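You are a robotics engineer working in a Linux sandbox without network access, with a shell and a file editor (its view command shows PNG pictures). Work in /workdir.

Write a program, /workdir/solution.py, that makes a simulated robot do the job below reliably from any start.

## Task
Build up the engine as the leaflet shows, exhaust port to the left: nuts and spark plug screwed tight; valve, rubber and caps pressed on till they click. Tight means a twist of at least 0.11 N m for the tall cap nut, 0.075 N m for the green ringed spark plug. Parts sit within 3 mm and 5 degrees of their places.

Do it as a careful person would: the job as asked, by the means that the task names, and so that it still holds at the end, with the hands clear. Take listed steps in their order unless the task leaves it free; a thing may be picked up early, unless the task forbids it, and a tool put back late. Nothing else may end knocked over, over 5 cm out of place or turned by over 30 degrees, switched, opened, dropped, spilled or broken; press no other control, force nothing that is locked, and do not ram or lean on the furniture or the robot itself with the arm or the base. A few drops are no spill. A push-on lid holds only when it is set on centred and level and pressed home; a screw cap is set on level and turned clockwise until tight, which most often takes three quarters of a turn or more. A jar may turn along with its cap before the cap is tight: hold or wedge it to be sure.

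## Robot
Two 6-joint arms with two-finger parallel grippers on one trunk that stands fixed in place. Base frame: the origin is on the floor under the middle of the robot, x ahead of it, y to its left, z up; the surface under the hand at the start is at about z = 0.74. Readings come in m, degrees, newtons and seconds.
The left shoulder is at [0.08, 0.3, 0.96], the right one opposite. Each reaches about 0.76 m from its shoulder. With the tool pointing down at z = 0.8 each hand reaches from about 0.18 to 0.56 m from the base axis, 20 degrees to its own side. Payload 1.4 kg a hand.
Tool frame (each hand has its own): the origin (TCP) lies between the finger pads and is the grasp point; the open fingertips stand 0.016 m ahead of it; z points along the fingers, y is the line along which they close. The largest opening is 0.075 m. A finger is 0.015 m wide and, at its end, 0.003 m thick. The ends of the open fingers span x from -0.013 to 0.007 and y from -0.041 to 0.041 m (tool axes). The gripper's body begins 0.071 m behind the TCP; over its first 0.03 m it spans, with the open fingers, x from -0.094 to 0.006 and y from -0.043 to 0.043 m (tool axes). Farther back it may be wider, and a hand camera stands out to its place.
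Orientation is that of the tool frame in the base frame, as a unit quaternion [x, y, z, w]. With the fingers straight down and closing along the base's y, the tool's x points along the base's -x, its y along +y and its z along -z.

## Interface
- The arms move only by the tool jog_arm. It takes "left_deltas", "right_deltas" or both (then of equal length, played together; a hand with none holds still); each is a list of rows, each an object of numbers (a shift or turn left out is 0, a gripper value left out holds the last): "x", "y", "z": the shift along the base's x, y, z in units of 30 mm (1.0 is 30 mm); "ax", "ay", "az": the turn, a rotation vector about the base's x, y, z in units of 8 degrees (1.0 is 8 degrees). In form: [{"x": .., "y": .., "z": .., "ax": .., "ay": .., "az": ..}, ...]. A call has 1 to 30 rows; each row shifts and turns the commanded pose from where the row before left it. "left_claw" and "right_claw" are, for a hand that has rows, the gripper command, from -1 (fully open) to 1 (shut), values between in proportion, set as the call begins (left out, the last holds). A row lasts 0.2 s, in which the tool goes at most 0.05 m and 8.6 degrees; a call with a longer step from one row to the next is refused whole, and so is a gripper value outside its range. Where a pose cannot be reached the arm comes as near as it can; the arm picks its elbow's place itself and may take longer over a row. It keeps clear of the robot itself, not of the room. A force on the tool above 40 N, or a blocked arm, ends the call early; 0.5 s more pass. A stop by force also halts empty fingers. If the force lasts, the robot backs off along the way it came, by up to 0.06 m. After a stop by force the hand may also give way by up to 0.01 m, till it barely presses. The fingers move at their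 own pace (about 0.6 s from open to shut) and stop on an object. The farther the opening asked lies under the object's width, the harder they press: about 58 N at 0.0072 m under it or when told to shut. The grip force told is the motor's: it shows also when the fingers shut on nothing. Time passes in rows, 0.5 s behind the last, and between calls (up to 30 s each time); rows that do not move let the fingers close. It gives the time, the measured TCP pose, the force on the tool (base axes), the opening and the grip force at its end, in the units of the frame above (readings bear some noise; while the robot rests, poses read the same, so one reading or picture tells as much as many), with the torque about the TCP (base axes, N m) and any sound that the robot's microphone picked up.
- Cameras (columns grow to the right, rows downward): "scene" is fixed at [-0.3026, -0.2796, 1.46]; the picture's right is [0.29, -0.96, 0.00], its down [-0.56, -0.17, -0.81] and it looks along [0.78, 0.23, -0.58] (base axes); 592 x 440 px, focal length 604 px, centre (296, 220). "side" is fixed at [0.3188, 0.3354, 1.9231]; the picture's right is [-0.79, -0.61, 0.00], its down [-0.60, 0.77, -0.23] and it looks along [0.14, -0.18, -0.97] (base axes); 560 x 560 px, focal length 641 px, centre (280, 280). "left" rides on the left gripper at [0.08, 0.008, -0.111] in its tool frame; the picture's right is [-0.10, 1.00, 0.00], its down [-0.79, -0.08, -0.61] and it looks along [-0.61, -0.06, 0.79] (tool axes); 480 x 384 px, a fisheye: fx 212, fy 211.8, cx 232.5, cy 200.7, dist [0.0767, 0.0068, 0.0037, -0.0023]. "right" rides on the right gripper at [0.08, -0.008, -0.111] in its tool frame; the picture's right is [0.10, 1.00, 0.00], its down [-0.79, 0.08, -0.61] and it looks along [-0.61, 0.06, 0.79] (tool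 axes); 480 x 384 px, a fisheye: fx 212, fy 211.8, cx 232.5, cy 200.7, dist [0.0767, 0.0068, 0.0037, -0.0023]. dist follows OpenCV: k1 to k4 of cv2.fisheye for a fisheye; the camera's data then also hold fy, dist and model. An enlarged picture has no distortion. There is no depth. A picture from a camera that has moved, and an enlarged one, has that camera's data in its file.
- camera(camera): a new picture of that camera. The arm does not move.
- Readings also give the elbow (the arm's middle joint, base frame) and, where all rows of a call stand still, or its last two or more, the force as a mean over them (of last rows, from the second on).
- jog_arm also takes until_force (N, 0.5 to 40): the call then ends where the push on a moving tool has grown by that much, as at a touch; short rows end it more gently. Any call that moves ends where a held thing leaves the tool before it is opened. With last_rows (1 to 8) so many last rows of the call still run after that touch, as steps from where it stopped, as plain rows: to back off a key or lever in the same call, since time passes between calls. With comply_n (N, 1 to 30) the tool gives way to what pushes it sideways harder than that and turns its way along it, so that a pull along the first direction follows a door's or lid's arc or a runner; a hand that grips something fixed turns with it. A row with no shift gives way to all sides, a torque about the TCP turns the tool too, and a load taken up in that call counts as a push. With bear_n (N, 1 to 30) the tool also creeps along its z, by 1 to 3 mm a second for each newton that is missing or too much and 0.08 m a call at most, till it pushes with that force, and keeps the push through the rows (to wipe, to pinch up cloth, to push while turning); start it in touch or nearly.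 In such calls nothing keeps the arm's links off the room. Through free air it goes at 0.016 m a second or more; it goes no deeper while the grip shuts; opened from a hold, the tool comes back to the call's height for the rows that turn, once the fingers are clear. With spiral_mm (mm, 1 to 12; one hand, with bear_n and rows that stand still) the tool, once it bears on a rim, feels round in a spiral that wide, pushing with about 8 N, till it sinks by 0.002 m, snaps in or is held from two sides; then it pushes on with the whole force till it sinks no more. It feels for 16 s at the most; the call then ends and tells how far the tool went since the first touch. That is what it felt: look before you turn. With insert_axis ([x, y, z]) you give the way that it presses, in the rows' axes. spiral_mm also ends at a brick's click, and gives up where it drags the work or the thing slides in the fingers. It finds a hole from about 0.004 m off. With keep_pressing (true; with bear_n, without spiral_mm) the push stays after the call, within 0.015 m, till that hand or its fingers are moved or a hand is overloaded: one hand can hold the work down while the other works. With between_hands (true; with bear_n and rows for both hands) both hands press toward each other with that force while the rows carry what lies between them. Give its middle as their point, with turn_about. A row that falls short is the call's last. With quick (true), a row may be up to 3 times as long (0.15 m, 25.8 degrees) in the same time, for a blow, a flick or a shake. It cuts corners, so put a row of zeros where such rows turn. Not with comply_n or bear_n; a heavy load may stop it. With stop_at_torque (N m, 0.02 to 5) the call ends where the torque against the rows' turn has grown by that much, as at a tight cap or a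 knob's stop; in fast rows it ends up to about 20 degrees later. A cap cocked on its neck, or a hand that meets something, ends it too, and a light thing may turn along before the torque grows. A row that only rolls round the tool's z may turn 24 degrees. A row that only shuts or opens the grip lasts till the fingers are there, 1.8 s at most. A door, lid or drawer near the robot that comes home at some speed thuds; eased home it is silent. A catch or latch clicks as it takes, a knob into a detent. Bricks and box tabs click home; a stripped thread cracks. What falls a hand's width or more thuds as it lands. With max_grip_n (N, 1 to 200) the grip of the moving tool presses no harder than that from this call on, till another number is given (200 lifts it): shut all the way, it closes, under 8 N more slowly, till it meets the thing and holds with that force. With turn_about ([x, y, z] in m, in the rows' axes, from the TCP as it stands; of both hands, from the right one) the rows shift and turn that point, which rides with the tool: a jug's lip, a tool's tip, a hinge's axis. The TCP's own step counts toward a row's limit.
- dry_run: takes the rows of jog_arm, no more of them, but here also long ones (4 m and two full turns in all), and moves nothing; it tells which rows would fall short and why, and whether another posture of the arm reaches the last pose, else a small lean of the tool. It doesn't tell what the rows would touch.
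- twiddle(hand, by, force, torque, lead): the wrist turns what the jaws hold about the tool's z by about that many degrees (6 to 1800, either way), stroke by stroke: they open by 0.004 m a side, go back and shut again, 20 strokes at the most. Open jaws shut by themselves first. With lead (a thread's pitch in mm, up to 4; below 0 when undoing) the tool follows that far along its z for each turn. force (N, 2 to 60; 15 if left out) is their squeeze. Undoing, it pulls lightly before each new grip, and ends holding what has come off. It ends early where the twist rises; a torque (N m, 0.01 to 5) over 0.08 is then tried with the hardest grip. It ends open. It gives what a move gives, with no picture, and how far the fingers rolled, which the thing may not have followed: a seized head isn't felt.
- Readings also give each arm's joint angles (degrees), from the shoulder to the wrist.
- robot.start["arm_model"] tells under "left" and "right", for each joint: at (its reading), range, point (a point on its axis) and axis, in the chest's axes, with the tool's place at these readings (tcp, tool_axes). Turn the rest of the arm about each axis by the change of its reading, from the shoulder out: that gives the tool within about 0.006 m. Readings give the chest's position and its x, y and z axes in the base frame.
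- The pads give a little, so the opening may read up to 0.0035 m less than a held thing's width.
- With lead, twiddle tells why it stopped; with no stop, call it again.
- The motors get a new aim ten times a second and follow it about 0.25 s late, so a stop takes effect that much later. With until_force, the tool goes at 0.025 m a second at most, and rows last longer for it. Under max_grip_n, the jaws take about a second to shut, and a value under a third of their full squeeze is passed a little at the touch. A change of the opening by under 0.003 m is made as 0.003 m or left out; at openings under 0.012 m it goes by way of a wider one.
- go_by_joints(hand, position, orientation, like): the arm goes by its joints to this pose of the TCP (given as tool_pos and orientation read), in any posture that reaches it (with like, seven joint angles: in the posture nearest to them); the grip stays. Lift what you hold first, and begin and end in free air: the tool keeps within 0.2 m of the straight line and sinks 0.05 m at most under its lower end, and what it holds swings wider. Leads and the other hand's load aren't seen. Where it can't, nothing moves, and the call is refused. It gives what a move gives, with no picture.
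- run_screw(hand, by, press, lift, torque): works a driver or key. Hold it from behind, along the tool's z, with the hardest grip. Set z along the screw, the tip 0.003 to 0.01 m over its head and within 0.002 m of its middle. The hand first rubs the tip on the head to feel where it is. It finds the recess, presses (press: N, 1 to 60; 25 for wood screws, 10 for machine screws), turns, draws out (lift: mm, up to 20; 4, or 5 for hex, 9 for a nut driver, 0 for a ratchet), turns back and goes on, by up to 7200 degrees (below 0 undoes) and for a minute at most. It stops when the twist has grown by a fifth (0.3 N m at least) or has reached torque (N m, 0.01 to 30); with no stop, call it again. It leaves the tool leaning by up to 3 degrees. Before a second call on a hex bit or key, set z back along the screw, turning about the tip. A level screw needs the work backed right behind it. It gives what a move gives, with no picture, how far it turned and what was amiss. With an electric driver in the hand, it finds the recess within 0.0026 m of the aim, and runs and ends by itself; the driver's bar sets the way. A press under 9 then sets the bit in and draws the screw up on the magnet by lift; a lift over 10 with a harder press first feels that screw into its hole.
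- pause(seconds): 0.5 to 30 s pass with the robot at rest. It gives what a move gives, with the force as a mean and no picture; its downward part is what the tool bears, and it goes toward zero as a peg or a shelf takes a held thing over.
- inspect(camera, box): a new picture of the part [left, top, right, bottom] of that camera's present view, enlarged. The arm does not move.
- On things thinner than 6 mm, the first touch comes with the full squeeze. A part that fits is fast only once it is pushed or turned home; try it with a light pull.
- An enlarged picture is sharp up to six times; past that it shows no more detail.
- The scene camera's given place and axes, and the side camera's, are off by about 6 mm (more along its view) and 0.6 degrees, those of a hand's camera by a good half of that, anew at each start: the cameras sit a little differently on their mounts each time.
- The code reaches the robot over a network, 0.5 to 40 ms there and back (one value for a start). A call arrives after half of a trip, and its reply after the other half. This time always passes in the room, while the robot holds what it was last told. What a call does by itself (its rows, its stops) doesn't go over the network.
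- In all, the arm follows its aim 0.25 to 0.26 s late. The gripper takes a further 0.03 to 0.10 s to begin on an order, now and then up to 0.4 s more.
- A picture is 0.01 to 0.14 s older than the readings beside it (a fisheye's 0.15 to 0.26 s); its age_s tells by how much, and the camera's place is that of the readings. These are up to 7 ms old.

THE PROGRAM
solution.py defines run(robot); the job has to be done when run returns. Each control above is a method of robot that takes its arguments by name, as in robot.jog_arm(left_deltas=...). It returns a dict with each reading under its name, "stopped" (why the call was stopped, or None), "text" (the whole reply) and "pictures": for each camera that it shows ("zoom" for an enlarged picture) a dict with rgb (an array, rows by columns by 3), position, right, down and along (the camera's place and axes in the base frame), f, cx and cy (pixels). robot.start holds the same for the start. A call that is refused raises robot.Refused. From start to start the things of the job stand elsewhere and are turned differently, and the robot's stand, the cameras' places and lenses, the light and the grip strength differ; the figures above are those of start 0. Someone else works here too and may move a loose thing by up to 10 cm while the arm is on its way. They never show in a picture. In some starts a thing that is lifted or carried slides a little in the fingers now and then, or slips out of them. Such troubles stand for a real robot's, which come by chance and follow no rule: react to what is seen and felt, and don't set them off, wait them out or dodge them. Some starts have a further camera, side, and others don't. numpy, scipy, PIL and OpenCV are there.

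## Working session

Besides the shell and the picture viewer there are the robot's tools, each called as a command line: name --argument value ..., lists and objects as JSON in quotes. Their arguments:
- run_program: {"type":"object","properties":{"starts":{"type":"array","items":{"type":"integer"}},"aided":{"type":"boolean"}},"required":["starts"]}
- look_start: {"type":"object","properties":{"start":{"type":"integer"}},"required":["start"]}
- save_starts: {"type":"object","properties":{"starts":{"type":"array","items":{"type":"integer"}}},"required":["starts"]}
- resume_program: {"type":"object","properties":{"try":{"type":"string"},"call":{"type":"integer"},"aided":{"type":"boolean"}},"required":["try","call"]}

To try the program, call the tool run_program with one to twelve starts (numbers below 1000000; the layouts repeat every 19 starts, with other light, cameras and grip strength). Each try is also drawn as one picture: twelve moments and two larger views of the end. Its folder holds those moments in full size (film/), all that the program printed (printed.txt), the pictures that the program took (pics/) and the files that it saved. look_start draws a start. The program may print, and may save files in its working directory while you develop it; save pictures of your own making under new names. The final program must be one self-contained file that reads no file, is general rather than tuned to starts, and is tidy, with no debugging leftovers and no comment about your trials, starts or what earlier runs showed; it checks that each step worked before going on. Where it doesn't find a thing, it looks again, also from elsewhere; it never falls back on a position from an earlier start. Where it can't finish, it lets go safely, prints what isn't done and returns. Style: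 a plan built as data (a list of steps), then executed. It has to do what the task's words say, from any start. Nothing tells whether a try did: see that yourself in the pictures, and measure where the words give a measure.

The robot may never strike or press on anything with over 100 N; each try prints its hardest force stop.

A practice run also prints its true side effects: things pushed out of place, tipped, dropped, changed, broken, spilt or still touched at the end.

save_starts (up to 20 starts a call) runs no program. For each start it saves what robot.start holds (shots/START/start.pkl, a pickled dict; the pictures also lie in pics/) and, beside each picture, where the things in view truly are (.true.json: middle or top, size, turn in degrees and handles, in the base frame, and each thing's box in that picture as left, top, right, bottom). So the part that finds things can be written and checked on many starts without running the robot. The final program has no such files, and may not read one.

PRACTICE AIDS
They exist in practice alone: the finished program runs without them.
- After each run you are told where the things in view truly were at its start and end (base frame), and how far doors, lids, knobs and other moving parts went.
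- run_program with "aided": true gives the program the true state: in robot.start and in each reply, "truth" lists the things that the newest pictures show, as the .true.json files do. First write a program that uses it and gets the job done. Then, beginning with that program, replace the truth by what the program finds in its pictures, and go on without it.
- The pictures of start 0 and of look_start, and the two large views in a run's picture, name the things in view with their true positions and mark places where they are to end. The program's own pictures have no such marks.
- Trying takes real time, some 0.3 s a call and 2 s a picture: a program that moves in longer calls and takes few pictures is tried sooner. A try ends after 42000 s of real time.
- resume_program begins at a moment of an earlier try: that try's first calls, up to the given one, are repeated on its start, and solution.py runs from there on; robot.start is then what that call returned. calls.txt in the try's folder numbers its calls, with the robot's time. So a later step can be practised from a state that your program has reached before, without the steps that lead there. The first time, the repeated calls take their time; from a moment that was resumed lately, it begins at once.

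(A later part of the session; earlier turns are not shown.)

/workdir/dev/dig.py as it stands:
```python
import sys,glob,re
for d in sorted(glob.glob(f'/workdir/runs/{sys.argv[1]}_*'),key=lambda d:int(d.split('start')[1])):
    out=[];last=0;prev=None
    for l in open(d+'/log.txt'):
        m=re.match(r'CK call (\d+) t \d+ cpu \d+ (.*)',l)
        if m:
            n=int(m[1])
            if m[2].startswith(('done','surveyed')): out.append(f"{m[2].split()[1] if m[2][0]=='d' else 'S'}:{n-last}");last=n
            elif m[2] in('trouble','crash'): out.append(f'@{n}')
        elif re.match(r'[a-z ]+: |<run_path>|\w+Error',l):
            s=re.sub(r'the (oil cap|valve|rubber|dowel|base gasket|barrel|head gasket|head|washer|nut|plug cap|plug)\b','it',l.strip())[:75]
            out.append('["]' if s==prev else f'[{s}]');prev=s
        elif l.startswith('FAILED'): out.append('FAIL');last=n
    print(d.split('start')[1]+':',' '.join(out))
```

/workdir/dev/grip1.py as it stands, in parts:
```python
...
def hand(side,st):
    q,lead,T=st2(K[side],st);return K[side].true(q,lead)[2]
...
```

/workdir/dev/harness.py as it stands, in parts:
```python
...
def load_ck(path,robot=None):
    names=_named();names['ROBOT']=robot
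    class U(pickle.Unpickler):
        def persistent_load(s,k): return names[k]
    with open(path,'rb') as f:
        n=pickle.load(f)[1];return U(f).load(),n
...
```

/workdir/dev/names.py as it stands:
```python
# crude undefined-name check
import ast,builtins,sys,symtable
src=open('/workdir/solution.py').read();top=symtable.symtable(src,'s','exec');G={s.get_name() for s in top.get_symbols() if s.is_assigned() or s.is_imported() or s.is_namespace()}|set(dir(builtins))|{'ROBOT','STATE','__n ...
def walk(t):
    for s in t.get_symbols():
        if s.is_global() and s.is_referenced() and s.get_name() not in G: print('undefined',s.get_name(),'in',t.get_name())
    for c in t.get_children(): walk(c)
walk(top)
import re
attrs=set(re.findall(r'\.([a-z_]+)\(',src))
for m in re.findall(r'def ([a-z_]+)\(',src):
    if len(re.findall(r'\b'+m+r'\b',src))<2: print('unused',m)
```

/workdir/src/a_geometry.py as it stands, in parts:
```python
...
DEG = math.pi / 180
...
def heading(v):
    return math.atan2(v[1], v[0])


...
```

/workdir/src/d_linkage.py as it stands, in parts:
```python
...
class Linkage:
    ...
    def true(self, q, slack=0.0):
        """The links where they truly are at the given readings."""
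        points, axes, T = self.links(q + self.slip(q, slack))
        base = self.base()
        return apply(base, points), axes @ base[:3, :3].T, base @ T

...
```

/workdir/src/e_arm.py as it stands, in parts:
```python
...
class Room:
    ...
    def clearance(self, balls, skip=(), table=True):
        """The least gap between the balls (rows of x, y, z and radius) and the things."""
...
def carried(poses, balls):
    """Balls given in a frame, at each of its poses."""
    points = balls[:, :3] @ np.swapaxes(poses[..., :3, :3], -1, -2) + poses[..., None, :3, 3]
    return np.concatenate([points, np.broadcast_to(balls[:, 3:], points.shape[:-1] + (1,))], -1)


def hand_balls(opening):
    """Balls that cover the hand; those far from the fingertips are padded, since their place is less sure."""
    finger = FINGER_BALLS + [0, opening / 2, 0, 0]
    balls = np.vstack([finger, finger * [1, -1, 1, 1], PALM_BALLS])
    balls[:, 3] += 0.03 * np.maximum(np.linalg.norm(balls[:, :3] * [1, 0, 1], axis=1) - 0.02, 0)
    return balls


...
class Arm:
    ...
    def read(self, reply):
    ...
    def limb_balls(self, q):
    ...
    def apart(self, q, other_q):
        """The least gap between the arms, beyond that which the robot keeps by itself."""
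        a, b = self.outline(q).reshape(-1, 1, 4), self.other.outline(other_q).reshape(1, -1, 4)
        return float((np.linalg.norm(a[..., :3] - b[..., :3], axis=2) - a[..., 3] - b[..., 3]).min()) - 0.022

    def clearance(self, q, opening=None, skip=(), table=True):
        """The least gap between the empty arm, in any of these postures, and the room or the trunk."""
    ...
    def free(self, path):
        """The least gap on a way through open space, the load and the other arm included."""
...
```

```bash
cd /workdir; cat src/e_arm.py; cat runs/075_start78/calls.txt | cut -c1-200 | head -70
```

```text
# ---------------------------------------------------------------- the room and the arms

class Body(Frame):
    """A thing with a shape and a pose."""

    def __init__(self, name, shape, T, parent=None, halo=-0.25 * MM):
        super().__init__(T, parent, shape)
        self.name, self.halo = name, halo

    def centre(self):
        return apply(self.world(), self.shape.middle)


def trunk_shape():
    s = Shape(10)
    s.box((-250, -431, 785), (160, 431, 865), "black")
    for side in (1, -1):
        s.lathe([(54, 850), (54, 1015)], "black", at(60, side * 300))
    s.box((-160, -50, 895), (-30, 50, 1500), "black")
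    return s.finish()


class Room:
    """Everything that stands on or by the bench."""

    def __init__(self):
        self.trunk = Body("trunk", trunk_shape(), np.eye(4), halo=4 * MM)
        self.bodies = []
        self.engine = None
        self.walls = np.zeros((0, 4))

    def clearance(self, balls, skip=(), table=True):
        """The least gap between the balls (rows of x, y, z and radius) and the things."""
        balls = balls.reshape(-1, 4)
        least = (balls[:, 2] - balls[:, 3]).min() - TABLE if table else 1.0
        for wall in self.walls:
            least = min(least, (balls[:, :3] @ wall[:3] + wall[3] - balls[:, 3]).min())
        low, high = (balls[:, :3] - balls[:, 3:]).min(0), (balls[:, :3] + balls[:, 3:]).max(0)
        for body in self.bodies:
            centre = body.centre()
            if body not in skip and norm(centre - np.clip(centre, low, high)) < body.shape.radius + 0.04:
                least = min(least, body.shape.gap(apply(inv(body.world()), balls[:, :3]), balls[:, 3]))
        return least

    def touching(self, balls, skip):
        """For each set of balls: whether any of them is inside a thing."""
        hit = np.zeros(len(balls), bool)
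        for body in self.bodies + [self.trunk]:
            near = np.linalg.norm(balls[:, 0, :3] - body.centre(), axis=1) < body.shape.radius + 0.22
            for chunk in np.array_split(np.flatnonzero(near & ~hit & (body not in skip)), len(balls) // 300 + 1):
                points, radii = apply(inv(body.world()), balls[chunk, :, :3]), balls[chunk, :, 3]
                inside = np.linalg.norm(points - np.clip(points, body.shape.low, body.shape.high), axis=2) <= radii
                inside[inside] = body.shape.distance(points[inside]) < radii[inside]
                hit[chunk] = inside.any(1)
        return hit

    def floor(self, points):
        """The height of what there is to rest on under each point."""
        heights = np.full(points.shape[:-1], TABLE)
        for body in self.bodies:
            if body.shape.floors:
                local = apply(inv(body.world()), points)
                for x, y, wide, deep, top in body.shape.floors:
                    heights[(np.abs(local[..., 0] - x) < wide) & (np.abs(local[..., 1] - y) < deep)] = TABLE + top
        return heights

    def dropped(self, shape, T):
        """A pose, lowered or raised till the shape rests on something."""
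        points = apply(T, shape.skin[:, :3])
        return shifted(T, Z * (self.floor(points) - points[:, 2]).max())


def carried(poses, balls):
    """Balls given in a frame, at each of its poses."""
    points = balls[:, :3] @ np.swapaxes(poses[..., :3, :3], -1, -2) + poses[..., None, :3, 3]
    return np.concatenate([points, np.broadcast_to(balls[:, 3:], points.shape[:-1] + (1,))], -1)


def hand_balls(opening):
    """Balls that cover the hand; those far from the fingertips are padded, since their place is less sure."""
    finger = FINGER_BALLS + [0, opening / 2, 0, 0]
    balls = np.vstack([finger, finger * [1, -1, 1, 1], PALM_BALLS])
    balls[:, 3] += 0.03 * np.maximum(np.linalg.norm(balls[:, :3] * [1, 0, 1], axis=1) - 0.02, 0)
    return balls


def stance(yaw, pitch, roll=0.0):
    """Tool orientations that lean from straight down towards a heading, then roll about the fingers."""
    return turns(2, yaw) @ turns(1, -pitch) @ DOWN @ turns(2, roll)


def poses_of(positions, matrices):
    T = np.zeros(np.broadcast_shapes(np.shape(positions)[:-1], np.shape(matrices)[:-2]) + (4, 4))
    T[..., :3, :3], T[..., :3, 3], T[..., 3, 3] = matrices, positions, 1
    return T


FOLDED = np.radians([0, -55, 126, 56, 90, 0])
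ROOM_TO_LIMITS = 4 * DEG
MOST_OPEN = 0.075
JOINT_COST = np.array([1.5, 1.0, 1.0, 0.6, 0.6, 0.4])
UNLOADED = np.array([True, False, False, False, True, True])
JITTER = np.array([0.08, 0.13, 0.17, 0.2, 0.2, 0.3]) * DEG
TUG = np.array([1.7, 1.15, 1.15, 1.15, 1.15, 1.15])
STIFFNESS = np.array([80.0, 80.0, 80.0, 10.0, 10.0, 10.0])


class Arm:
    """One arm with its hand and camera. Poses are the true ones, as far as they are known."""

    def __init__(self, robot, side, room):
        self.robot, self.side, self.room = robot, side, room
        self.linkage = Linkage(robot.start, side)
        self.lens = robot.start["pictures"][side]
        self.other = self.load = self.command = None
        self.gripped = 0.0
        self.home = np.r_[math.copysign(45 * DEG, self.linkage.foot[1]), FOLDED[1:]]
        self.fix, self.fixed_at = np.eye(4), FOLDED
        self.q, self.slack = FOLDED, np.zeros(6)
        self.adrift, self.clicks, self.bench = True, 0, None
        self.boost, self.tugged = TUG, np.zeros(6)
        self.droop, self.drag, self.lessons = np.radians([0, -0.3, 0, 0, 0, 0]), np.zeros(6), np.zeros(6)
        self.read(robot.start)
        axes = rot(rotvec(np.c_[self.lens["right"], self.lens["down"], self.lens["along"]]))
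        self.mount = inv(self.told) @ pose(self.lens["position"], axes)

    # ---- readings

    def read(self, reply):
        self.reply = reply
        self.told = pose(reply[self.side + "_tool_pos"], Rotation.from_quat(reply[self.side + "_orientation"]).as_matrix())
        before, self.q = self.q, self.linkage.angles(reply[self.side + "_joint angles"], self.told[:3, 3])
        self.opening = float(reply[self.side + "_opening"])
        if self.command is None:
            self.command = self.q
        self.aim = self.command - self.burden(self.q)
        lead = self.aim - self.q
        loose = np.where(np.abs(lead) > 0.15 * DEG, np.sign(lead), self.slack + (self.q - before) / (0.16 * DEG))
        self.slack = np.clip(np.where(UNLOADED, loose, lead / self.friction(self.q)), -1, 1)
        self.hand = Frame(self.correction(self.q) @ self.modelled())
        self.fingers = [Body("finger", shape, pose((0, side * self.opening / 2, 0)), self.hand, 0.6 * MM)
                        for side, shape in FINGERS.items()]
        self.palm = Body("palm", PALM, np.eye(4), self.hand, 3 * MM)
        if self.load is not None:
            self.load.parent = self.hand

    def modelled(self):
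        return self.linkage.true(self.q, self.slack)[2]

    def correction(self, q):
        """What the last sighting of the engine added to the model; it fades away from that posture."""
        share = math.exp(-(norm(q - self.fixed_at) / 0.6) ** 2)
        anchor = self.linkage.links(self.fixed_at)[2]
        return blend(anchor, self.fix @ anchor, share) @ inv(anchor)

    def learn(self):
        """Keep what a fit has found of the hand's pose."""
        self.fix, self.fixed_at = self.hand.T @ inv(self.modelled()), self.q

    def postures(self, T):
        """The readings that give these poses of the hand, and the room left to the joints' limits."""
        middle = self.linkage.readings(T.reshape(-1, 4, 4)[-1])[0]
        return self.linkage.readings(inv(self.correction(middle)) @ T)

    def heft(self, q):
        """The torque with which each joint carries the load."""
        if self.load is None:
            return 0.0
        points, axes, T = self.linkage.links(q)
        centre = (T @ np.r_[apply(self.load.T, self.load.shape.middle), 1])[..., None, :3]
        return self.load.kind.weight * np.cross(axes, centre - points)[..., 2]

    def friction(self, q):
        """How far the command must be ahead of each joint to keep it moving."""
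        degrees = np.array([0.48, 0.35, 0.6, 1.0, 0.95, 0.74]) + np.abs(self.linkage.weight(q)) * [0, 0.12, 0.08, 0.25, 0, 0]
        return (degrees + np.abs(self.heft(q)) * np.array([0, 0.18, 0.13, 0.7, 0.7, 0.7])) * DEG + self.drag

    def burden(self, q):
        """How far the command must be ahead of each joint to carry the arm and its load."""
        return self.droop + self.heft(q) / STIFFNESS

    def relief(self, q):
        """How much of a great burden is left to the friction at rest: with the command too far ahead, the arm is stopped."""
        share = np.clip((abs(self.burden(q)[1:4].sum()) - 8.5 * DEG) / (6 * DEG), 0, 0.6)
        return share * self.friction(q) * np.sign(self.heft(q)) * ~UNLOADED

    # ---- keeping clear

    def limb_balls(self, q):
        points, axes, _ = self.linkage.true(q)
        back = unit(points[..., 2, :] - points[..., 3, :])
        knee = points[..., 2, :] + 0.055 * np.cross(axes[..., 2, :], back)
        spans = [(points[..., 1, :], points[..., 2, :], 5, 0.05), (knee, points[..., 3, :], 6, 0.045),
                 (points[..., 4, :], points[..., 4, :] - 0.06 * axes[..., 4, :], 3, 0.04)]
        return np.stack([np.concatenate([a + (b - a) * share, np.full(a.shape[:-1] + (1,), radius)], -1)
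                         for a, b, count, radius in spans for share in np.linspace(0, 1, count)], -2)

    def outline(self, q):
        """A few coarse balls for the whole arm."""
        hand = np.array([(-0.04, 0, -0.15, 0.04), (-0.07, 0, -0.07, 0.06), (-0.02, 0, -0.07, 0.06),
                         (-0.01, 0, -0.015, 0.045), (0.04, 0, -0.122, 0.025), (0.088, 0, -0.122, 0.025)])
        if self.load is not None:
            hand = np.vstack([hand, np.r_[apply(self.load.T, self.load.shape.middle), self.load.shape.radius]])
        return np.concatenate([self.limb_balls(q), carried(self.linkage.true(q)[2], hand)], -2)

    def apart(self, q, other_q):
        """The least gap between the arms, beyond that which the robot keeps by itself."""
        a, b = self.outline(q).reshape(-1, 1, 4), self.other.outline(other_q).reshape(1, -1, 4)
        return float((np.linalg.norm(a[..., :3] - b[..., :3], axis=2) - a[..., 3] - b[..., 3]).min()) - 0.022

    def clearance(self, q, opening=None, skip=(), table=True):
        """The least gap between the empty arm, in any of these postures, and the room or the trunk."""
        balls, limbs = hand_balls(self.opening if opening is None else opening), self.limb_balls(q)
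        hand, told = carried(self.linkage.true(q)[2], balls), carried(self.linkage.links(q)[2], balls[:-6])
        outer = np.concatenate([part for one in (hand, told) for part in (one[..., ::4, :], one[..., -len(PALM_BALLS):, :])]
                               + [limbs[..., 6:, :] + [0, 0, 0, 0.01]], -2).reshape(-1, 4)
        least = min(self.room.trunk.shape.gap(outer[:, :3], outer[:, 3]) - 0.006,
                    self.room.clearance(limbs[..., 3:, :], skip) - 0.006)
        return least if least < 0 else min(least, self.room.clearance(hand, skip, table))

    def free(self, path):
        """The least gap on a way through open space, the load and the other arm included."""
        skip = [self.load]
        least = min(self.apart(path, self.other.q), self.clearance(path, skip=skip))
        if self.load is not None and least > 0:
            load = carried(self.linkage.true(path)[2] @ self.load.T, self.load.shape.skin)
            outer = load.reshape(-1, 4)
            least = min(least, self.room.clearance(load, skip), self.room.trunk.shape.gap(outer[:, :3], outer[:, 3]))
        return least

    def divided(self, corners, shift, turn_by):
        """Postures along straight lines in joint space, close enough for the tool to move in such steps."""
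        path = [corners[0][None]]
        for a, b in zip(corners, corners[1:]):
            T = self.linkage.links(np.linspace(a, b, 9))[2]
            steps = np.array([gap(P, Q) for P, Q in zip(T, T[1:])])
            count = 8 * max(np.linalg.norm(steps[:, :3], axis=1).max() / shift,
                            np.linalg.norm(steps[:, 3:], axis=1).max() / turn_by)
            path.append(np.linspace(a, b, int(count) + 2)[1:])
        return np.vstack(path)

    def detours(self, start, goal):
        """Postures by way of which the arm may get round things, the likeliest first."""
        for lift, q in itertools.product((8, 16, 28), ((start + goal) / 2, start, goal)):
            yield q + np.array([0, -lift, 0, lift / 2, 0, 0]) * DEG
        folded = [np.r_[q[0], FOLDED[1:]] for q in (start, goal)]
        yield from folded
        chance = np.random.default_rng(0)
        for spread, q in zip(np.linspace(0.05, 0.5, 240), itertools.cycle([start, goal, start, goal] + folded)):
            yield q - [0, spread, 0, 0, 0, 0] + chance.normal(0, spread / 2, 6)

    def route(self, goal):
        """Corners in joint space of a free way to a posture. Ways are grown from both ends till they meet."""
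        least = min(self.free(self.q[None]), self.free(goal[None]), 0.02) - 0.003
        low, high = (self.linkage.limits + [ROOM_TO_LIMITS, -ROOM_TO_LIMITS]).T

        def leads(way, q, to_end=False):
            path = self.divided([way[-1], q], 0.02, 8 * DEG)
            middle = path[3 * (len(way) == 1):len(path) - 3 * to_end]
            return (not len(middle) or self.free(middle) > max(least, 0.012)) and self.free(np.r_[path[:3], path[-3:]]) > least

        if leads([self.q], goal, True):
            return [self.q, goal]
        sides = [[self.q]], [[goal]]
        for detour in self.detours(self.q, goal):
            q, found = np.clip(detour, np.maximum(low, [-2, -2, 0.5, -2, 0, -3]), high), []
            for ways in sides if self.free(q[None]) > max(least, 0.012) else ():
                near = ways[:1] + sorted(ways[1:], key=lambda way: norm(way[-1] - q))[:2]
                found += itertools.islice((way for way in near if leads(way, q)), 1)
                if found and found[-1][0] is ways[0][0]:
                    ways.append(found[-1] + [q])
            if len(found) == 2:
                return found[0] + [q] + found[1][::-1]
        raise Trouble(f"the {self.side} arm finds no free way")

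    # ---- moving

    def play(self, aims, **options):
        """Command these postures, one a row. Tells why the arm stopped early, if it did."""
        rows, last, aims = [], self.linkage.links(self.command)[2], np.asarray(aims)
        for T in self.linkage.links(aims + self.burden(aims))[2]:
            step = gap(last, T)
            count = int(max(norm(step[:3]) / 0.049, norm(step[3:]) / (8.5 * DEG))) + 1
            values = np.r_[step[:3] / 0.03, step[3:] / (8 * DEG)] / count
            for k in range(count):
                rows.append((dict(zip(("x", "y", "z", "ax", "ay", "az"), values.tolist())),
                             pose(last[:3, 3] + step[:3] * (k + 1) / count,
                                  rot(step[3:] * (k + 1) / count) @ last[:3, :3])))
            last = T
        for first in range(0, len(rows), 30):
            part = rows[first:first + 30]
            try:
                reply = self.robot.jog_arm(**{self.side + "_deltas": [row for row, _ in part]}, **options)
            except self.robot.Refused as refusal:
                return str(refusal)
            self.clicks += any(sound in reply["text"].partition("heard")[2] for sound in ("snap", "click"))
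            trouble = reply["stopped"] or ("out of reach" if "out of reach" in reply["text"] else None)
            self.command = None if trouble else self.linkage.solve(part[-1][1])[0]
            self.adrift |= bool(options)
            self.read(reply)
            self.other.read(reply)
            if trouble:
                self.adrift = self.other.adrift = True
                return trouble
        return None

    def follow(self, path, rest=2, push=0.0, free=False, wait=0, **options):
        """Go along postures, with the command ahead of each joint by its friction and by a push."""
        path, self.tugged = np.vstack([self.q, path]), np.zeros(6)
        leads, lead = [], np.clip((self.aim - self.q) / self.friction(self.q), -1, 1)
        for k in range(1, len(path)):
            ahead = path[min(k + 2, len(path) - 1)] - path[k - 1]
            moving = np.minimum(np.abs(ahead) / (0.12 * DEG), 1) ** 2
            lead = moving * np.sign(ahead) + (1 - moving) * lead * 0.5
            leads.append(lead)
        aims = path[1:] + np.array(leads) * (self.friction(path[1:]) - self.linkage.errors[PLAY]) + push
        eased = [path[-1] - self.relief(path[-1])] if self.load is not None and self.load.kind.weight else []
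        trouble = self.play(np.vstack([self.q] * wait + [aims] + [aims[-1]] * rest + eased), **options)
        record('follow', self, path)
        if trouble:
            raise Trouble(f"the {self.side} arm was stopped: {trouble}")
        if free and rest > 1 and not eased:
            way = np.sign(path[-1] - path[-2]) * (np.abs(path[-1] - path[-2]) > 0.2 * DEG)
            self.lessons += np.abs(way)
            change = np.abs(way) * np.clip(self.q - path[-1], -DEG, DEG) * np.maximum(1 / (self.lessons + 6), 0.04)
            self.droop, self.drag = self.droop - change, np.maximum(self.drag - change * way, -0.25 * DEG)

    def travel(self, goal, rest=2):
        """Go through open space to a posture, slowly where it is narrow."""
        self.anchor()
        path = self.divided(self.route(goal), 0.04 if self.load is None else 0.032, 8 * DEG)
        pieces = [self.divided([a, b], 0.01, 2.5 * DEG)[1:] if self.free(np.linspace(a, b, 3)[1:]) < 0.014 else b
                  for a, b in zip(path, path[1:])]
        self.follow(np.vstack(pieces), rest, free=True)
        if np.abs(self.q - goal).max() > 6 * DEG:
            raise Trouble(f"the {self.side} arm did not get through")

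    def anchor(self):
        """Set the command anew: the rows only add to it, and it strays at a stop or while the hand touches things."""
        if not self.adrift:
            return
        T = self.linkage.links(self.command)[2]
        try:
            reply = self.robot.go_by_joints(hand=self.side, position=T[:3, 3].tolist(),
                                            orientation=Rotation.from_matrix(T[:3, :3]).as_quat().tolist(),
                                            like=list(self.reply[self.side + "_joint angles"]))
        except self.robot.Refused:
            return
        self.adrift = False
        self.read(reply)
        self.other.read(reply)

    def park(self):
        if np.abs(self.q - self.home).max() > 6 * DEG:
            self.travel(self.home, rest=0)

    def lift(self, shift, step=0.008, rest=2):
        """Go straight by a shift, or as much of it as the arm reaches. Tells whether it moved."""
        for share in (1, 0.7, 0.4):
            goal = shifted(self.hand.T, share * shift)
            if self.postures(goal)[1] > -DEG:
                self.glide(goal, step, rest)
                return True
        return False

    def retreat(self):
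        """Lift the hand and its load till they are clear of things."""
        for _ in range(7):
            way = exit_way(self.hand.T) if self.load is None else Z
            if self.free(self.q[None]) > 0.006 or not self.lift(0.025 * way, rest=1):
                return

    def glide(self, goal, step=0.012, rest=2, free=False):
        """Go straight to a pose."""
        way = gap(self.hand.T, goal)
        count = int(max(norm(way[:3]) / step, norm(way[3:]) / (500 * step * DEG))) + 1
        path, room = self.postures(np.array([blend(self.hand.T, goal, (k + 1) / count) for k in range(count)]))
        if room.min() < -3 * DEG:
            raise Trouble(f"the {self.side} arm cannot reach")
        self.follow(path, rest, free=free)

    def sinking(self, point):
        """The way in which a point of the hand goes down when the shoulder alone turns."""
        return unit(self.linkage.jacobian(self.q, point)[:3, 1])

    def nudge_by(self, error, point, weights):
        """Make up for a small shift and turn of a point of the hand, by a short tug on the fewest joints."""
        J, error, options = weights @ self.linkage.jacobian(self.q, point), weights @ error, []
        for chosen in itertools.product((0, 1), repeat=6):
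            step = np.linalg.solve((J * chosen).T @ (J * chosen) + 1e-4 * np.eye(6), (J * chosen).T @ error)
            options.append((norm(error - J @ step) ** 2 + norm(J * chosen * JITTER) ** 2, step))
        step = min(options[1:], key=lambda option: option[0])[1]
        way, start, play = np.sign(step), self.q, self.linkage.errors[PLAY]
        link = start + play * self.slack
        end, friction = link + step - play * way, self.friction(start) * way
        boost = np.where(way * self.tugged > 0, self.boost, TUG)
        tug, hold = (np.where(step, end + friction * share, self.aim) for share in (boost, 0.55))
        if self.play([tug, tug, hold]):
            self.anchor()
        share = (self.q + play * self.slack - link) / np.where(step, step, np.nan)
        trace('   step', self.side, step / DEG, 'share', share, 'boost', boost, 'friction', friction / DEG)
        boost = np.clip(boost + 0.12 * (share < 0.35) + 0.08 * (share < 0.1) - 0.16 * (share > 1.5), TUG - 0.3, TUG + 1.2)
        self.boost, self.tugged = np.where(step, boost, self.boost), np.where(step, way, self.tugged)

    def settle(self, goal, tolerance=1.2 * MM, tries=4):
        """Bring the fingertips close to where a pose puts them."""
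        weights = np.diag([1, 1, 1, 0.02, 0.02, 0.02])
        for _ in range(tries):
            error = gap(self.hand.T, goal)
            trace('settle', weights @ error * 1000)
            if norm(weights @ error) < tolerance:
                break
            self.nudge_by(error, self.hand.T[:3, 3], weights)

    def sink(self, point, depth):
        """Lower a point of the hand by turning the shoulder alone, which keeps it from straying sideways."""
        rate = -self.linkage.jacobian(self.q, point)[2, 1]
        end, lead = self.q[1] + depth / rate, self.friction(self.q)[1] * 1.1
        aims = np.tile(self.q + (self.aim - self.q) * 0.5, (6, 1))
        for _ in range(2 + bool(np.any(self.heft(self.q)))):
            aims[:, 1] = np.interp(range(6), (0, 4), (self.q[1], end)) + lead
            self.play(aims)
            trace('  sink', depth * 1000, 'short', (end - self.q[1]) * rate * 1000)
            if (end - self.q[1]) * rate < 2.5 * MM:
                break
            lead += min(end - self.q[1], 0.6 * DEG)
        self.adrift = True

    def leaning(self, force, point):
        """The lead of the command with which a point of the hand pushes with a force."""
        torque = self.linkage.jacobian(self.q, point)[:3].T @ force
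        return torque / STIFFNESS

    def shake(self, point, radius, twist, force):
        """Stir a point of the hand round in small circles, and twist it to and fro, while it pushes down."""
        shares = np.abs(np.sin(np.linspace(0, math.pi, 22)[1:])) ** 0.5
        circles = [shifted(about(point, rot(Z * twist * share * math.sin(k * 0.6))) @ self.hand.T,
                           radius * share * compass(k * math.pi / 4)) for k, share in enumerate(shares)]
        push = np.outer(np.maximum.accumulate(shares), self.leaning(-force * Z, point))
        self.follow(self.postures(np.array(circles))[0], rest=1, push=push)
        trace('  shake', force, G6(circles[-1], self.hand.T))
        self.play([self.q])

    def press(self, point, force):
        """Push a point of the hand down with a force, and ease off again."""
        self.anchor()
        start, lead = self.q, self.leaning(-force * Z, point)
        way = gap(*self.linkage.links(np.array([start, start + lead]))[2])
        shares = np.linspace(0, 1, min(int(max(norm(way[:3]) / 0.03, norm(way[3:]) / (6 * DEG))) + 2, 14))
        self.play(start + np.r_[shares[1:], 1, 1, shares[-2::-1]][:, None] * lead)
        self.adrift = True

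    def claw(self, opening, force=200):
        """The order to open or shut the fingers; they press with this force at the most."""
        return {self.side + "_claw": float(np.clip(1 - 2 * opening / MOST_OPEN, -1, 1)), "max_grip_n": force}

    def has_lost(self):
        return self.load is not None and self.opening < 0.4 * self.gripped

    def check_load(self):
        if self.has_lost():
            raise Trouble(f"the {self.load.name} has slipped out of the fingers")

    def jaws(self, opening, force=200, rows=1):
        return self.play([self.aim] * rows, **self.claw(opening, force))

    # ---- seeing

    def box_round(self, centre, half):
        """The box of the fisheye picture whose enlargement covers a square, given as slopes off the axis."""
        lens = self.lens
        matrix = np.array([[lens["f"], 0, lens["cx"]], [0, lens.get("fy", lens["f"]), lens["cy"]], [0, 0, 1.0]])
        dist, size = np.array(lens["dist"], float), lens["rgb"].shape[1::-1]
        corners = np.array([[-1, -1], [1, -1], [1, 1], [-1, 1.0]])
        pixels = cv2.fisheye.distortPoints((centre + half * corners)[None], matrix, dist)[0]
        box = np.array([max(pixels[0, 0], pixels[3, 0]), max(pixels[0, 1], pixels[1, 1]),
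                        min(pixels[1, 0], pixels[2, 0]), min(pixels[2, 1], pixels[3, 1])])
        box[:2] = np.clip(box[:2], 0, np.array(size) - 20.0)
        box[2:] = np.clip(box[2:], box[:2] + 20, size)
        return box.tolist()

    def picture(self, point, radius):
        """An enlarged picture of the ball round a point."""
        local = apply(inv(self.hand.T @ self.mount), point)
        depth = max(local[2], 0.03)
        half = min(max(radius * norm(local) / depth ** 2, 0.17), 1.1)
        reply = self.robot.inspect(camera=self.side, box=self.box_round(np.clip(local[:2] / depth, -1.3, 1.3), half))
        view = View(reply["pictures"]["zoom"], Frame(self.mount, self.hand))
        view.arm, view.covers = self, self.fingers + [self.palm]
        view.limbs = np.vstack([self.limb_balls(self.q)[:11], self.other.outline(self.other.q)])
        return view

    def cover(self):
        """The arm as another camera sees it."""
        return self.fingers + [self.palm, Body("camera", CAMERA, np.eye(4), self.hand, 2 * MM)]

    def viewpoints(self, point, far, rise, want=None):
        """Postures from which the camera sees a point past the fingers, the most convenient first."""
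        outward = heading(point - self.linkage.foot)
        yaw, pitch, roll, distance = (a.ravel() for a in np.meshgrid(
            outward + np.arange(-180, 180, 15) * DEG, np.arange(90 - rise[1], 91 - rise[0], 8) * DEG,
            np.array([-70, -35, 0, 35, 70]) * DEG, np.linspace(*far, 4)))
        R = stance(yaw, pitch, roll)
        eyes = point - R[:, :, 2] * distance[:, None]
        R = R @ turns(1, np.array(11 * DEG))
        q, room = self.linkage.readings(poses_of(eyes - R @ self.mount[:3, 3], R))
        cost = np.linalg.norm((q - self.q) * JOINT_COST, axis=1) + 8 * (distance - far[0])
        if want is not None:
            cost += want(eyes)
        order = [k for k in np.argsort(cost) if room[k] > 2 * ROOM_TO_LIMITS]
        return q[order], eyes[order]

    def face(self, point, far=(0.2, 0.32), rise=(35, 90), want=None, sees=None, avoid=None):
        """Take the camera to where it sees a point. Tells whether there is such a place."""
        ways = 0
        for q, eye in zip(*self.viewpoints(point, far, rise, want)):
            if avoid is not None and self.apart(q, avoid) < 0.008:
                continue
            if (sees is None or sees(eye)) and self.free(q[None]) > 0.025:
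                try:
                    self.travel(q, rest=3)
                    return True
                except Trouble:
                    ways += 1
                    if ways > 2:
                        break
        return False


1 2.0 s jog_arm
2 3.1 s jog_arm
3 3.1 s inspect
4 4.6 s jog_arm
5 4.6 s inspect
6 6.2 s jog_arm
7 8.1 s jog_arm
8 9.4 s jog_arm
9 9.5 s inspect
10 10.8 s jog_arm
11 10.8 s inspect
12 12.3 s jog_arm
13 12.3 s inspect
14 13.3 s go_by_joints
15 15.9 s jog_arm
16 16.7 s go_by_joints
17 20.0 s jog_arm
18 20.0 s inspect
19 21.9 s jog_arm
20 21.9 s inspect
21 23.8 s jog_arm
22 23.8 s inspect
23 25.7 s jog_arm
24 25.7 s inspect
25 27.5 s jog_arm
26 27.5 s inspect
27 29.4 s jog_arm
28 29.4 s inspect
29 31.2 s jog_arm
30 31.2 s inspect
31 33.1 s inspect
32 35.2 s jog_arm
33 35.2 s inspect
34 37.1 s jog_arm
35 37.1 s inspect
36 38.8 s jog_arm
37 38.8 s inspect
38 40.7 s jog_arm
39 40.8 s inspect
40 42.6 s jog_arm
41 42.6 s inspect
42 44.5 s jog_arm
43 44.5 s inspect
44 46.3 s jog_arm
45 46.4 s inspect
46 48.1 s inspect
47 48.4 s inspect
48 52.9 s jog_arm
49 52.9 s inspect
50 56.4 s jog_arm
51 56.4 s inspect
52 58.3 s jog_arm
53 58.3 s inspect
54 60.2 s jog_arm
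55 60.2 s inspect
56 62.1 s jog_arm
57 62.1 s inspect
58 64.0 s jog_arm
59 64.0 s inspect
60 65.8 s jog_arm
61 65.9 s inspect
62 67.7 s jog_arm
63 67.7 s inspect
```

```bash
cd /workdir/dev; python3 dig.py 075; cat snaps.py; cat harness.py; cat main.py; cat build.py
```

```text
78: [getting ready: the left arm finds no free way] @30 ["] @45 ["] @63 [try: script(ROBOT,STATE)] [AssertionError] @63
79: S:105 1:89 2:76 3:66 4:76 5:56 6:50 7:270 8:133 [head: the fingers have missed it] @948 9:142 10:44 11:58 12:66 13:60 14:217 15:272 16:197 17:271 18:219 19:60
83: S:140 1:106 2:62 3:60 4:53 5:70 6:87 7:120 8:71 [head: the left arm was stopped: stopped in row 17 (left hand): the held thi] @793 9:79 10:45 11:75 12:55 13:77 14:217 15:305 16:192 17:240 18:182 19:60
84: S:135 [oil cap: the right arm was stopped: stopped in row 1 (right hand): the held] @164 1:137 2:76 3:65 4:114 5:47 6:78 7:132 8:81 9:81 [washer: the fingers have missed it] @970 10:78 11:44 12:53 13:56 14:270 15:242 16:229 17:281 18:155 19:54
85: S:126 1:139 2:110 3:84 4:125 5:63 6:88 7:107 8:105 9:65 10:53 11:53 12:63 13:55 14:221 15:193 16:178 [nut: the right arm was stopped: stopped in row 5 (right hand): the held thi] @2052 ["] @2081 ["] @2099 ["] @2116 17:319 18:143 19:70
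86: S:126 1:58 2:59 3:61 4:54 [dowel: the fingers have missed it] @382 [dowel: no hold on it serves] @582 5:308 6:106 [barrel: it is not where it was] @788 7:125 8:82 9:71 10:55 11:51 12:61 13:60 14:173 15:233 [nut: the right arm was stopped: stopped in row 5 (right hand): the held thi] @1855 16:205 ["] @2095 17:246 18:179 19:50
87: S:99 1:62 2:76 3:84 4:49 [dowel: it is not where it was] @386 5:91 6:59 7:156 8:55 [head: the fingers have missed it] @760 ["] @782 9:206 10:43 11:52 12:50 13:55 14:202 15:189 16:222 17:306 18:157 19:51
88: S:121 1:74 2:83 [rubber: it is not where it was] @294 3:140 [dowel: the left arm was stopped: stopped in row 12 (left hand): the force o] @471 4:56 5:65 6:78 7:117 8:55 9:56 10:54 11:42 12:62 13:132 14:184 15:211 16:231 17:221 18:146 19:117
89: S:125 1:144 2:75 3:62 4:54 5:51 6:97 7:97 8:92 9:60 10:50 11:52 12:62 13:50 14:182 [nut: the left arm was stopped: stopped in row 5 (left hand): the held thing] @1450 ["] @1467 ["] @1492 ["] @1509 ["] @1532 15:311 16:219 17:262 18:150 19:66
90: S:123 1:68 2:108 3:107 4:54 5:64 6:64 7:152 8:55 9:101 10:45 11:50 12:58 13:55 14:214 15:223 16:210 17:258 18:202 19:57
93: S:102 1:150 2:85 3:69 4:51 5:74 6:67 7:94 8:63 9:88 10:53 11:62 12:44 13:70 14:209 15:234 16:190 17:258 18:194 19:108
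94: S:122 1:63 2:73 3:61 4:57 5:54 6:71 7:170 8:70 9:58 10:51 11:55 [washer: the right arm was stopped: stopped in row 3 (right hand): the held ] @927 12:100 13:71 14:244 15:214 16:203 17:226 18:187 19:56
"""offline access to snapshots: for s in Snaps(run).of('line_up'): e,a,k=s.load(); e.line_up(*a,**k)"""
import glob,pickle,io,zlib,sys,os
for _f in sorted(glob.glob('/workdir/src/[a-z]*_*.py')): exec(compile(open(_f).read(),_f,'exec'))
OFFLINE=True
exec(open('/workdir/dev/harness.py').read())
sys.path.insert(0,"/workdir/dev")
SHOWN=[]
def show(view,bodies,name='',covers=()):
    im=(255*(view.rgb[...,::-1]/255.)**(1/1.3)).astype(np.uint8).copy()
    for k,b in enumerate(bodies):
        n,p,a=visible(view,b,covers,300,border=0)
        for u,v in view.project(apply(b.world(),p)): cv2.circle(im,(int(round(u*4)),int(round(v*4))),3,[(0,255,0),(255,255,0),(255,0,255),(0,255,255)][k%4],-1,cv2.LINE_AA,2)
    cv2.putText(im,f'{ROBOT.n} {name}',(4,14),0,.5,(0,255,255),1);SHOWN.append(im)
def sheet(cols=4,scale=.8,ims=None):
    ims=[cv2.resize(i,(int(480*scale),)*2,interpolation=cv2.INTER_AREA) for i in (SHOWN if ims is None else ims)];ims+=[ims[0]*0]*(-len(ims)%cols)
    cv2.imwrite('/tmp/a.png',np.vstack([np.hstack(ims[k:k+cols]) for k in range(0,len(ims),cols)]))
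def record(*a): pass
def checkpoint(*a): pass
def _all(path):
    out=[]
    with open(path,'rb') as f:
        while 1:
            try: out.append(pickle.load(f))
            except EOFError: return out
class Played:
    class Refused(Exception): pass
    def __init__(s,run,n): s.run,s.n=run,n
    def __getattr__(s,k):
        def call(**a):
            s.n+=1;kind,r=s.run.replies[s.n]
            if kind!=k: raise StopIteration(f'{s.n}: {kind} was called, not {k}')
            r=dict(r)
            if k=='inspect': r['pictures']={'zoom':{**r['pictures']['zoom'],'rgb':s.run.picture(s.n)}}
            return r
        return call
class Run:
    def __init__(s,name):
        s.dir=sorted(glob.glob(f'/workdir/runs/{name}' if '_' in str(name) else f'/workdir/runs/{name}_*'))[0];s.name=os.path.basename(s.dir)
        s.replies={n:(k,r) for n,k,r in _all(s.dir+'/replies.pkl')};s.snaps=_all(s.dir+'/snaps.pkl');s.shapes=[]
        for d in _all(s.dir+'/shapes.pkl'): o=Shape.__new__(Shape);o.__dict__.update(d);s.shapes.append(o)
    def picture(s,n):
        if not hasattr(s,'files'):
            f=sorted(glob.glob(s.dir+'/pics/*_zoom.png'),key=lambda f:int(os.path.basename(f).split('_')[0]));ns=[k for k in sorted(s.replies) if s.replies[k][0]=='inspect']
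            s.files=dict(zip(ns[::-1],f[::-1]))
        return cv2.imread(s.files[n])[...,::-1].copy()
    def of(s,*tags): return [x for x in s.snaps if x[0] in tags]
    def at(s,n,tag=None): return [x for x in s.snaps if x[1]<n and tag in (None,x[0])][-1]
    def load(s,x):
        global ROBOT
        ROBOT=Played(s,x[1]);names=_named();names['ROBOT']=ROBOT
        class U(pickle.Unpickler):
            def persistent_load(u,k): return (np.zeros(k[1],np.uint8) if k[0]=='blank' else s.shapes[k[1]]) if isinstance(k,tuple) else names[k]
        e,(a,k)=U(io.BytesIO(zlib.decompress(x[3]))).load()
        if 'upgrade' in globals(): upgrade(e)
        return e,a,k
    def redo(s,x):
        e,a,k=s.load(x);return e,a,getattr(e,x[0])(*a,**k)
def upgrade(e):
    for a in getattr(e,'arms',[]):
        if not hasattr(a,'home'): a.home=np.r_[math.copysign(45*DEG,a.linkage.foot[1]),FOLDED[1:]]
import pickle,time,traceback,glob,os,sys
np.set_printoptions(precision=2,suppress=True,linewidth=170)
QUIET=set()
def trace(tag,*a):
    if tag.strip() not in QUIET: print(ROBOT.n,tag,*[f'{x:.2f}' if isinstance(x,float) else x for x in a])
def troubled(e,t):
    if not isinstance(t,Trouble): traceback.print_exc(file=sys.stdout)
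    checkpoint(e,'trouble' if isinstance(t,Trouble) else 'crash')
def G6(a,b): return gap(a,b)*np.repeat([1000,1/DEG],3)
def said(r): return ' / '.join(l[:90] for l in r['text'].split('\n') if not l.startswith(('left','right','chest')))
def describe(e,moves): return [(m.arm.side,'hold %d lean %.0f'%(m.hold,angle(m.grasp[:3,2],-Z)/DEG*np.sign(-m.grasp[2,0])),'skew %.0f'%(norm(rotvec(m.skew[:3,:3]))/DEG),round(m.opening*1000),apply(inv(e.engine.T),m.goal[:3,3]).round(2).tolist(),round(m.goal[2,2],1).item()) for m in moves]
def record(tag,arm,path):
    with open('moves.pkl','ab') as f: pickle.dump((tag,arm.side,path[-4:],arm.q,arm.aim,arm.linkage.weight(arm.q),arm.load.name if arm.load else None,np.r_[arm.reply[arm.side+'_ft_force'],arm.reply[arm.side+'_ft_torque']]),f)
class Counted:
    def __init__(s,robot): s.robot=robot;s.start=robot.start;s.Refused=robot.Refused;s.n=0;s.last=robot.start;s.log=[]
    def __getattr__(s,k):
        f=getattr(s.robot,k)
        def call(**a):
            s.n+=1;r=f(**a)
            if 't' in r: s.last=r
            with open('replies.pkl','ab') as o: pickle.dump((s.n,k,{**r,'pictures':{c:{**P,'rgb':None} for c,P in r.get('pictures',{}).items()}}),o)
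            with open('replies.txt','a') as o: o.write(f"{s.n} {k} {({x:(len(y) if x.endswith('deltas') else y) for x,y in a.items()})} stopped={r.get('stopped')} | "+' / '.join(l for l in r['text'].split('\n') if not l.startswith(('left_','right_','chest')))+'\n')
            return r
        return call
def _named():
    g={k:v for k,v in globals().items() if isinstance(v,(type,Shape)) or callable(v) and getattr(v,'__module__',None)==__name__ or type(v).__name__ in('Kind','Sort')}
    for k,v in list(g.items()):
        if type(v).__name__ in('Kind','Sort'): g[k+'.shape']=v.shape
    g.update({f'F{k}':v for k,v in FINGERS.items()})
    return g
def checkpoint(state,label=''):
    names={id(v):k for k,v in _named().items()};names[id(ROBOT)]='ROBOT'
    class P(pickle.Pickler):
        def persistent_id(s,o): return names.get(id(o))
    r=ROBOT.last
    with open(f"ck_{r['t']:.1f}_{ROBOT.n}.pkl",'wb') as f:
        pickle.dump((np.r_[r['left_tool_pos'],r['right_tool_pos']],ROBOT.n),f);P(f).dump(state)
    print(f"CK call {ROBOT.n} t {r['t']:.0f} cpu {time.process_time():.0f} {label}")
def load_ck(path,robot=None):
    names=_named();names['ROBOT']=robot
    class U(pickle.Unpickler):
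        def persistent_load(s,k): return names[k]
    with open(path,'rb') as f:
        n=pickle.load(f)[1];return U(f).load(),n
def restore():
    r=ROBOT.start
    if r['t']==0: return None
    if 'SNAP' in globals(): return from_snap(*SNAP)[0]
    here=np.r_[r['left_tool_pos'],r['right_tool_pos']]
    files=[f for f in sorted(glob.glob("/workdir/runs/*/ck_*.pkl"),reverse=True) if abs(float(f.split('ck_')[1].split('_')[0])-r['t'])<3+r['t']*.01]
    best=min(files,key=lambda f:round(norm(pickle.load(open(f,'rb'))[0]-here)*1000+.2*abs(float(f.split('ck_')[1].split('_')[0])-r['t']),1))
    state,ROBOT.n=load_ck(best,ROBOT);print('resumed',best,r['t'],(pickle.load(open(best,'rb'))[0]-here)*1000)
    if 'upgrade' in globals(): upgrade(state)
    for a in state.arms: a.read(r)
    return state
def pack(view,**kw):
    a=view.arm
    return dict(rgb=cv2.imencode('.png',view.rgb)[1],f=view.f,cx=view.centre[0]+.5,cy=view.centre[1]+.5,hand=view.frame.parent.T.copy(),mount=view.frame.T.copy(),
        side=a.side,opening=a.opening,q=a.q.copy(),oq=a.other.q.copy(),ohand=a.other.hand.T.copy(),oopening=a.other.opening,**kw)
def show(view,bodies,name='',covers=()):
    im=(255*(view.rgb[...,::-1]/255.)**(1/1.3)).astype(np.uint8).copy()
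    for k,b in enumerate(bodies):
        n,p,a=visible(view,b,covers,250,border=0)
        for u,v in view.project(apply(b.world(),p)): cv2.circle(im,(int(round(u*4)),int(round(v*4))),3,[(0,255,0),(255,255,0),(255,0,255),(0,255,255)][k%4],-1,cv2.LINE_AA,2)
    cv2.putText(im,f'{ROBOT.n} {name}',(4,14),0,.5,(0,255,255),1);cv2.imwrite(f'v{ROBOT.n:04d}_{len(glob.glob(f"v{ROBOT.n:04d}*"))}.jpg',im)
def run(robot):
    global ROBOT
    ROBOT=Counted(robot);out=sys.stdout;sys.stdout=open('log.txt','w',buffering=1)
    global STATE
    STATE=restore()
    try: script(ROBOT,STATE)
    except Exception:
        traceback.print_exc(file=sys.stdout)
        if STATE is not None: checkpoint(STATE,'crash')
    sys.stdout.close();sys.stdout=out;print(''.join(open('log.txt').readlines()[-2:])[-200:])
SHAPES={}
def snap(tag,e,args):
    names={id(v):k for k,v in _named().items()};names[id(ROBOT)]='ROBOT'
    class P(pickle.Pickler):
        def persistent_id(s,o):
            if id(o) in names: return names[id(o)]
            if isinstance(o,np.ndarray) and o.dtype==np.uint8 and o.size>50000: return ('blank',o.shape)
            if isinstance(o,Shape):
                if id(o) not in SHAPES:
                    SHAPES[id(o)]=(len(SHAPES),o)
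                    with open('shapes.pkl','ab') as f: pickle.dump(o.__dict__,f)
                return ('shape',SHAPES[id(o)][0])
    import io,zlib
    b=io.BytesIO();P(b).dump((e,args))
    with open('snaps.pkl','ab') as f: pickle.dump((tag,ROBOT.n,getattr(e,'done',0),zlib.compress(b.getvalue(),3)),f)
def _wrap(cls,name):
    f=getattr(cls,name)
    def g(self,*a,**k):
        if 'ROBOT' in globals() and not globals().get('OFFLINE'): snap(name,self,(a,k))
        return f(self,*a,**k)
    setattr(cls,name,g)
for _n in ('line_up','orient','examine','examine_load','locate','gauge','get_level','look_at','moves','search','stroke','put_down','triangulate'): _wrap(Job,_n)
def from_snap(run,n):
    """state of the last snapshot taken at call n of a run"""
    import io,zlib
    def every(path):
        with open(f'/workdir/runs/{run}/{path}','rb') as f:
            while 1:
                try: yield pickle.load(f)
                except EOFError: return
    shapes=[]
    for d in every('shapes.pkl'): o=Shape.__new__(Shape);o.__dict__.update(d);shapes.append(o)
    x=[x for x in every('snaps.pkl') if x[1]==n][0];names=_named();names['ROBOT']=ROBOT
    class U(pickle.Unpickler):
        def persistent_load(u,k): return (np.zeros(k[1],np.uint8) if k[0]=='blank' else shapes[k[1]]) if isinstance(k,tuple) else names[k]
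    e,(a,k)=U(io.BytesIO(zlib.decompress(x[3]))).load();ROBOT.n=n
    if 'upgrade' in globals(): upgrade(e)
    for arm in e.arms: arm.read(ROBOT.start)
    return e,a
def upgrade(e):
    pass
def script(robot,e):
    global STATE
    QUIET.update(['cand','found','mount'])
    if e is None:
        e=STATE=Job(robot);assert e.prepare()
        print('found',[(b.name,(apply(inv(e.engine.T),b.centre())*1000).round().tolist(),round(angle(b.T[:3,2],Z)/DEG),round(float(b.merit),2)) for b in e.room.bodies[1:]])
    failed=[];crashes=0;e.done=max(e.done,FIRST)
    while e.done<min(len(PLAN),LAST):
        try: e.work(PLAN[:LAST])
        except Exception:
            traceback.print_exc(file=sys.stdout);crashes+=1;checkpoint(e,'crash')
            if crashes<3: continue
        if e.done<min(len(PLAN),LAST):
            kind=PLAN[e.done].kind;failed.append((e.done,kind.name));print('FAILED',failed)
            if kind in (BARREL,HEAD,PLUG) or len(failed)>2: break
            e.done+=1+(kind is VALVE)
    e.persist('standing clear',e.stand_clear,4)
    print('END',e.done,failed)
FIRST=0;LAST=99
ATTEMPTS=6
import sys,glob
parts=sorted(glob.glob('/workdir/src/[a-z]*_*.py'))
s=''.join(open(f).read() for f in parts)
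for f in sys.argv[1:]: s+='\n'+open(f).read()
compile(s,'solution.py','exec')
open('/workdir/solution.py','w').write(s)
import subprocess;subprocess.run(["python3","/workdir/dev/names.py"])
```

```bash
cd /workdir/dev; cat > /tmp/t1.py <<'E'
import os;os.chdir('/workdir/dev')
exec(open('snaps.py').read())
for f in sorted(glob.glob('/workdir/runs/075_start78/ck_*')):
    e,n=load_ck(f,None);a=e.arms[0]
    print(f,n,'engine',e.engine.T[:3,3],heading(e.engine.T[:3,0])/DEG,len(e.sightings))
    for a in e.arms:
        print(a.side,a.q/DEG,'free',a.free(a.q[None]),'home',a.home/DEG,a.free(a.home[None]),'apart',a.apart(a.home[None],a.other.q),a.clearance(a.home[None]), a.hand.T[:3,3])
        print(' trunk/room', a.room.clearance(a.limb_balls(a.home[None])[...,3:,:]), a.room.clearance(carried(a.linkage.true(a.home[None])[2],hand_balls(a.opening))))
    print(e.room.walls)
E
python3 /tmp/t1.py
```

```text
/workdir/runs/075_start78/ck_31.2_30.pkl 30 engine [ 0.54 -0.13  0.74] -89.75688133104697 7
left [-36.7   34.8   61.57  45.37  98.1  -78.41] free 0.03739826987976463 home [ 45. -55. 126.  56.  90.   0.] -0.044212962996475855 apart 0.1627948378179199 -0.044212962996475855 [ 0.47 -0.08  1.01]
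 trunk/room 0.018413597371277714 -0.044212962996475855
right [-46.31 -55.42 126.2   56.02  88.81  -0.5 ] free 0.021557164832825312 home [-45. -55. 126.  56.  90.   0.] 0.02228756014990295 apart 0.2623002706667217 0.02228756014990295 [ 0.19 -0.43  1.06]
 trunk/room 0.146111446708032 0.05461573061095521
[[ 0.   -1.    0.    0.44]
 [-1.   -0.   -0.    0.98]]
/workdir/runs/075_start78/ck_46.3_45.pkl 45 engine [ 0.54 -0.13  0.74] -89.6135450618181 7
left [-43.91  30.35  74.36  37.59  85.41 -95.3 ] free 0.025165721774101257 home [ 45. -55. 126.  56.  90.   0.] -0.044545879265469754 apart 0.1629059241329263 -0.044545879265469754 [ 0.44 -0.1   0.99]
 trunk/room 0.018226585326291823 -0.044545879265469754
right [-46.3  -55.39 126.38  55.86  88.9   -0.5 ] free 0.020878387138123164 home [-45. -55. 126.  56.  90.   0.] 0.02228756014990295 apart 0.2102782300920124 0.02228756014990295 [ 0.19 -0.43  1.06]
 trunk/room 0.14751095389384816 0.05622643399898774
[[ 0.01 -1.    0.    0.43]
 [-1.   -0.01 -0.    0.98]]
/workdir/runs/075_start78/ck_67.7_63.pkl 63 engine [ 0.54 -0.13  0.74] -89.66845795415391 7
left [-36.19  28.68  71.25  42.06  98.6  -77.81] free 0.03695279706979875 home [ 45. -55. 126.  56.  90.   0.] -0.04638971355410591 apart 0.16454174470540509 -0.04638971355410591 [ 0.45 -0.06  1.01]
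 trunk/room 0.015659714264996828 -0.04638971355410591
right [-46.26 -55.51 126.61  55.72  88.95  -0.41] free 0.020007444068665156 home [-45. -55. 126.  56.  90.   0.] 0.02228756014990295 apart 0.2690705033898071 0.02228756014990295 [ 0.19 -0.43  1.06]
 trunk/room 0.14639017528529277 0.05498309466409312
[[ 0.01 -1.    0.    0.43]
 [-1.   -0.01 -0.    0.98]]
```

View /workdir/runs/075_start78/pics/000_scene.png

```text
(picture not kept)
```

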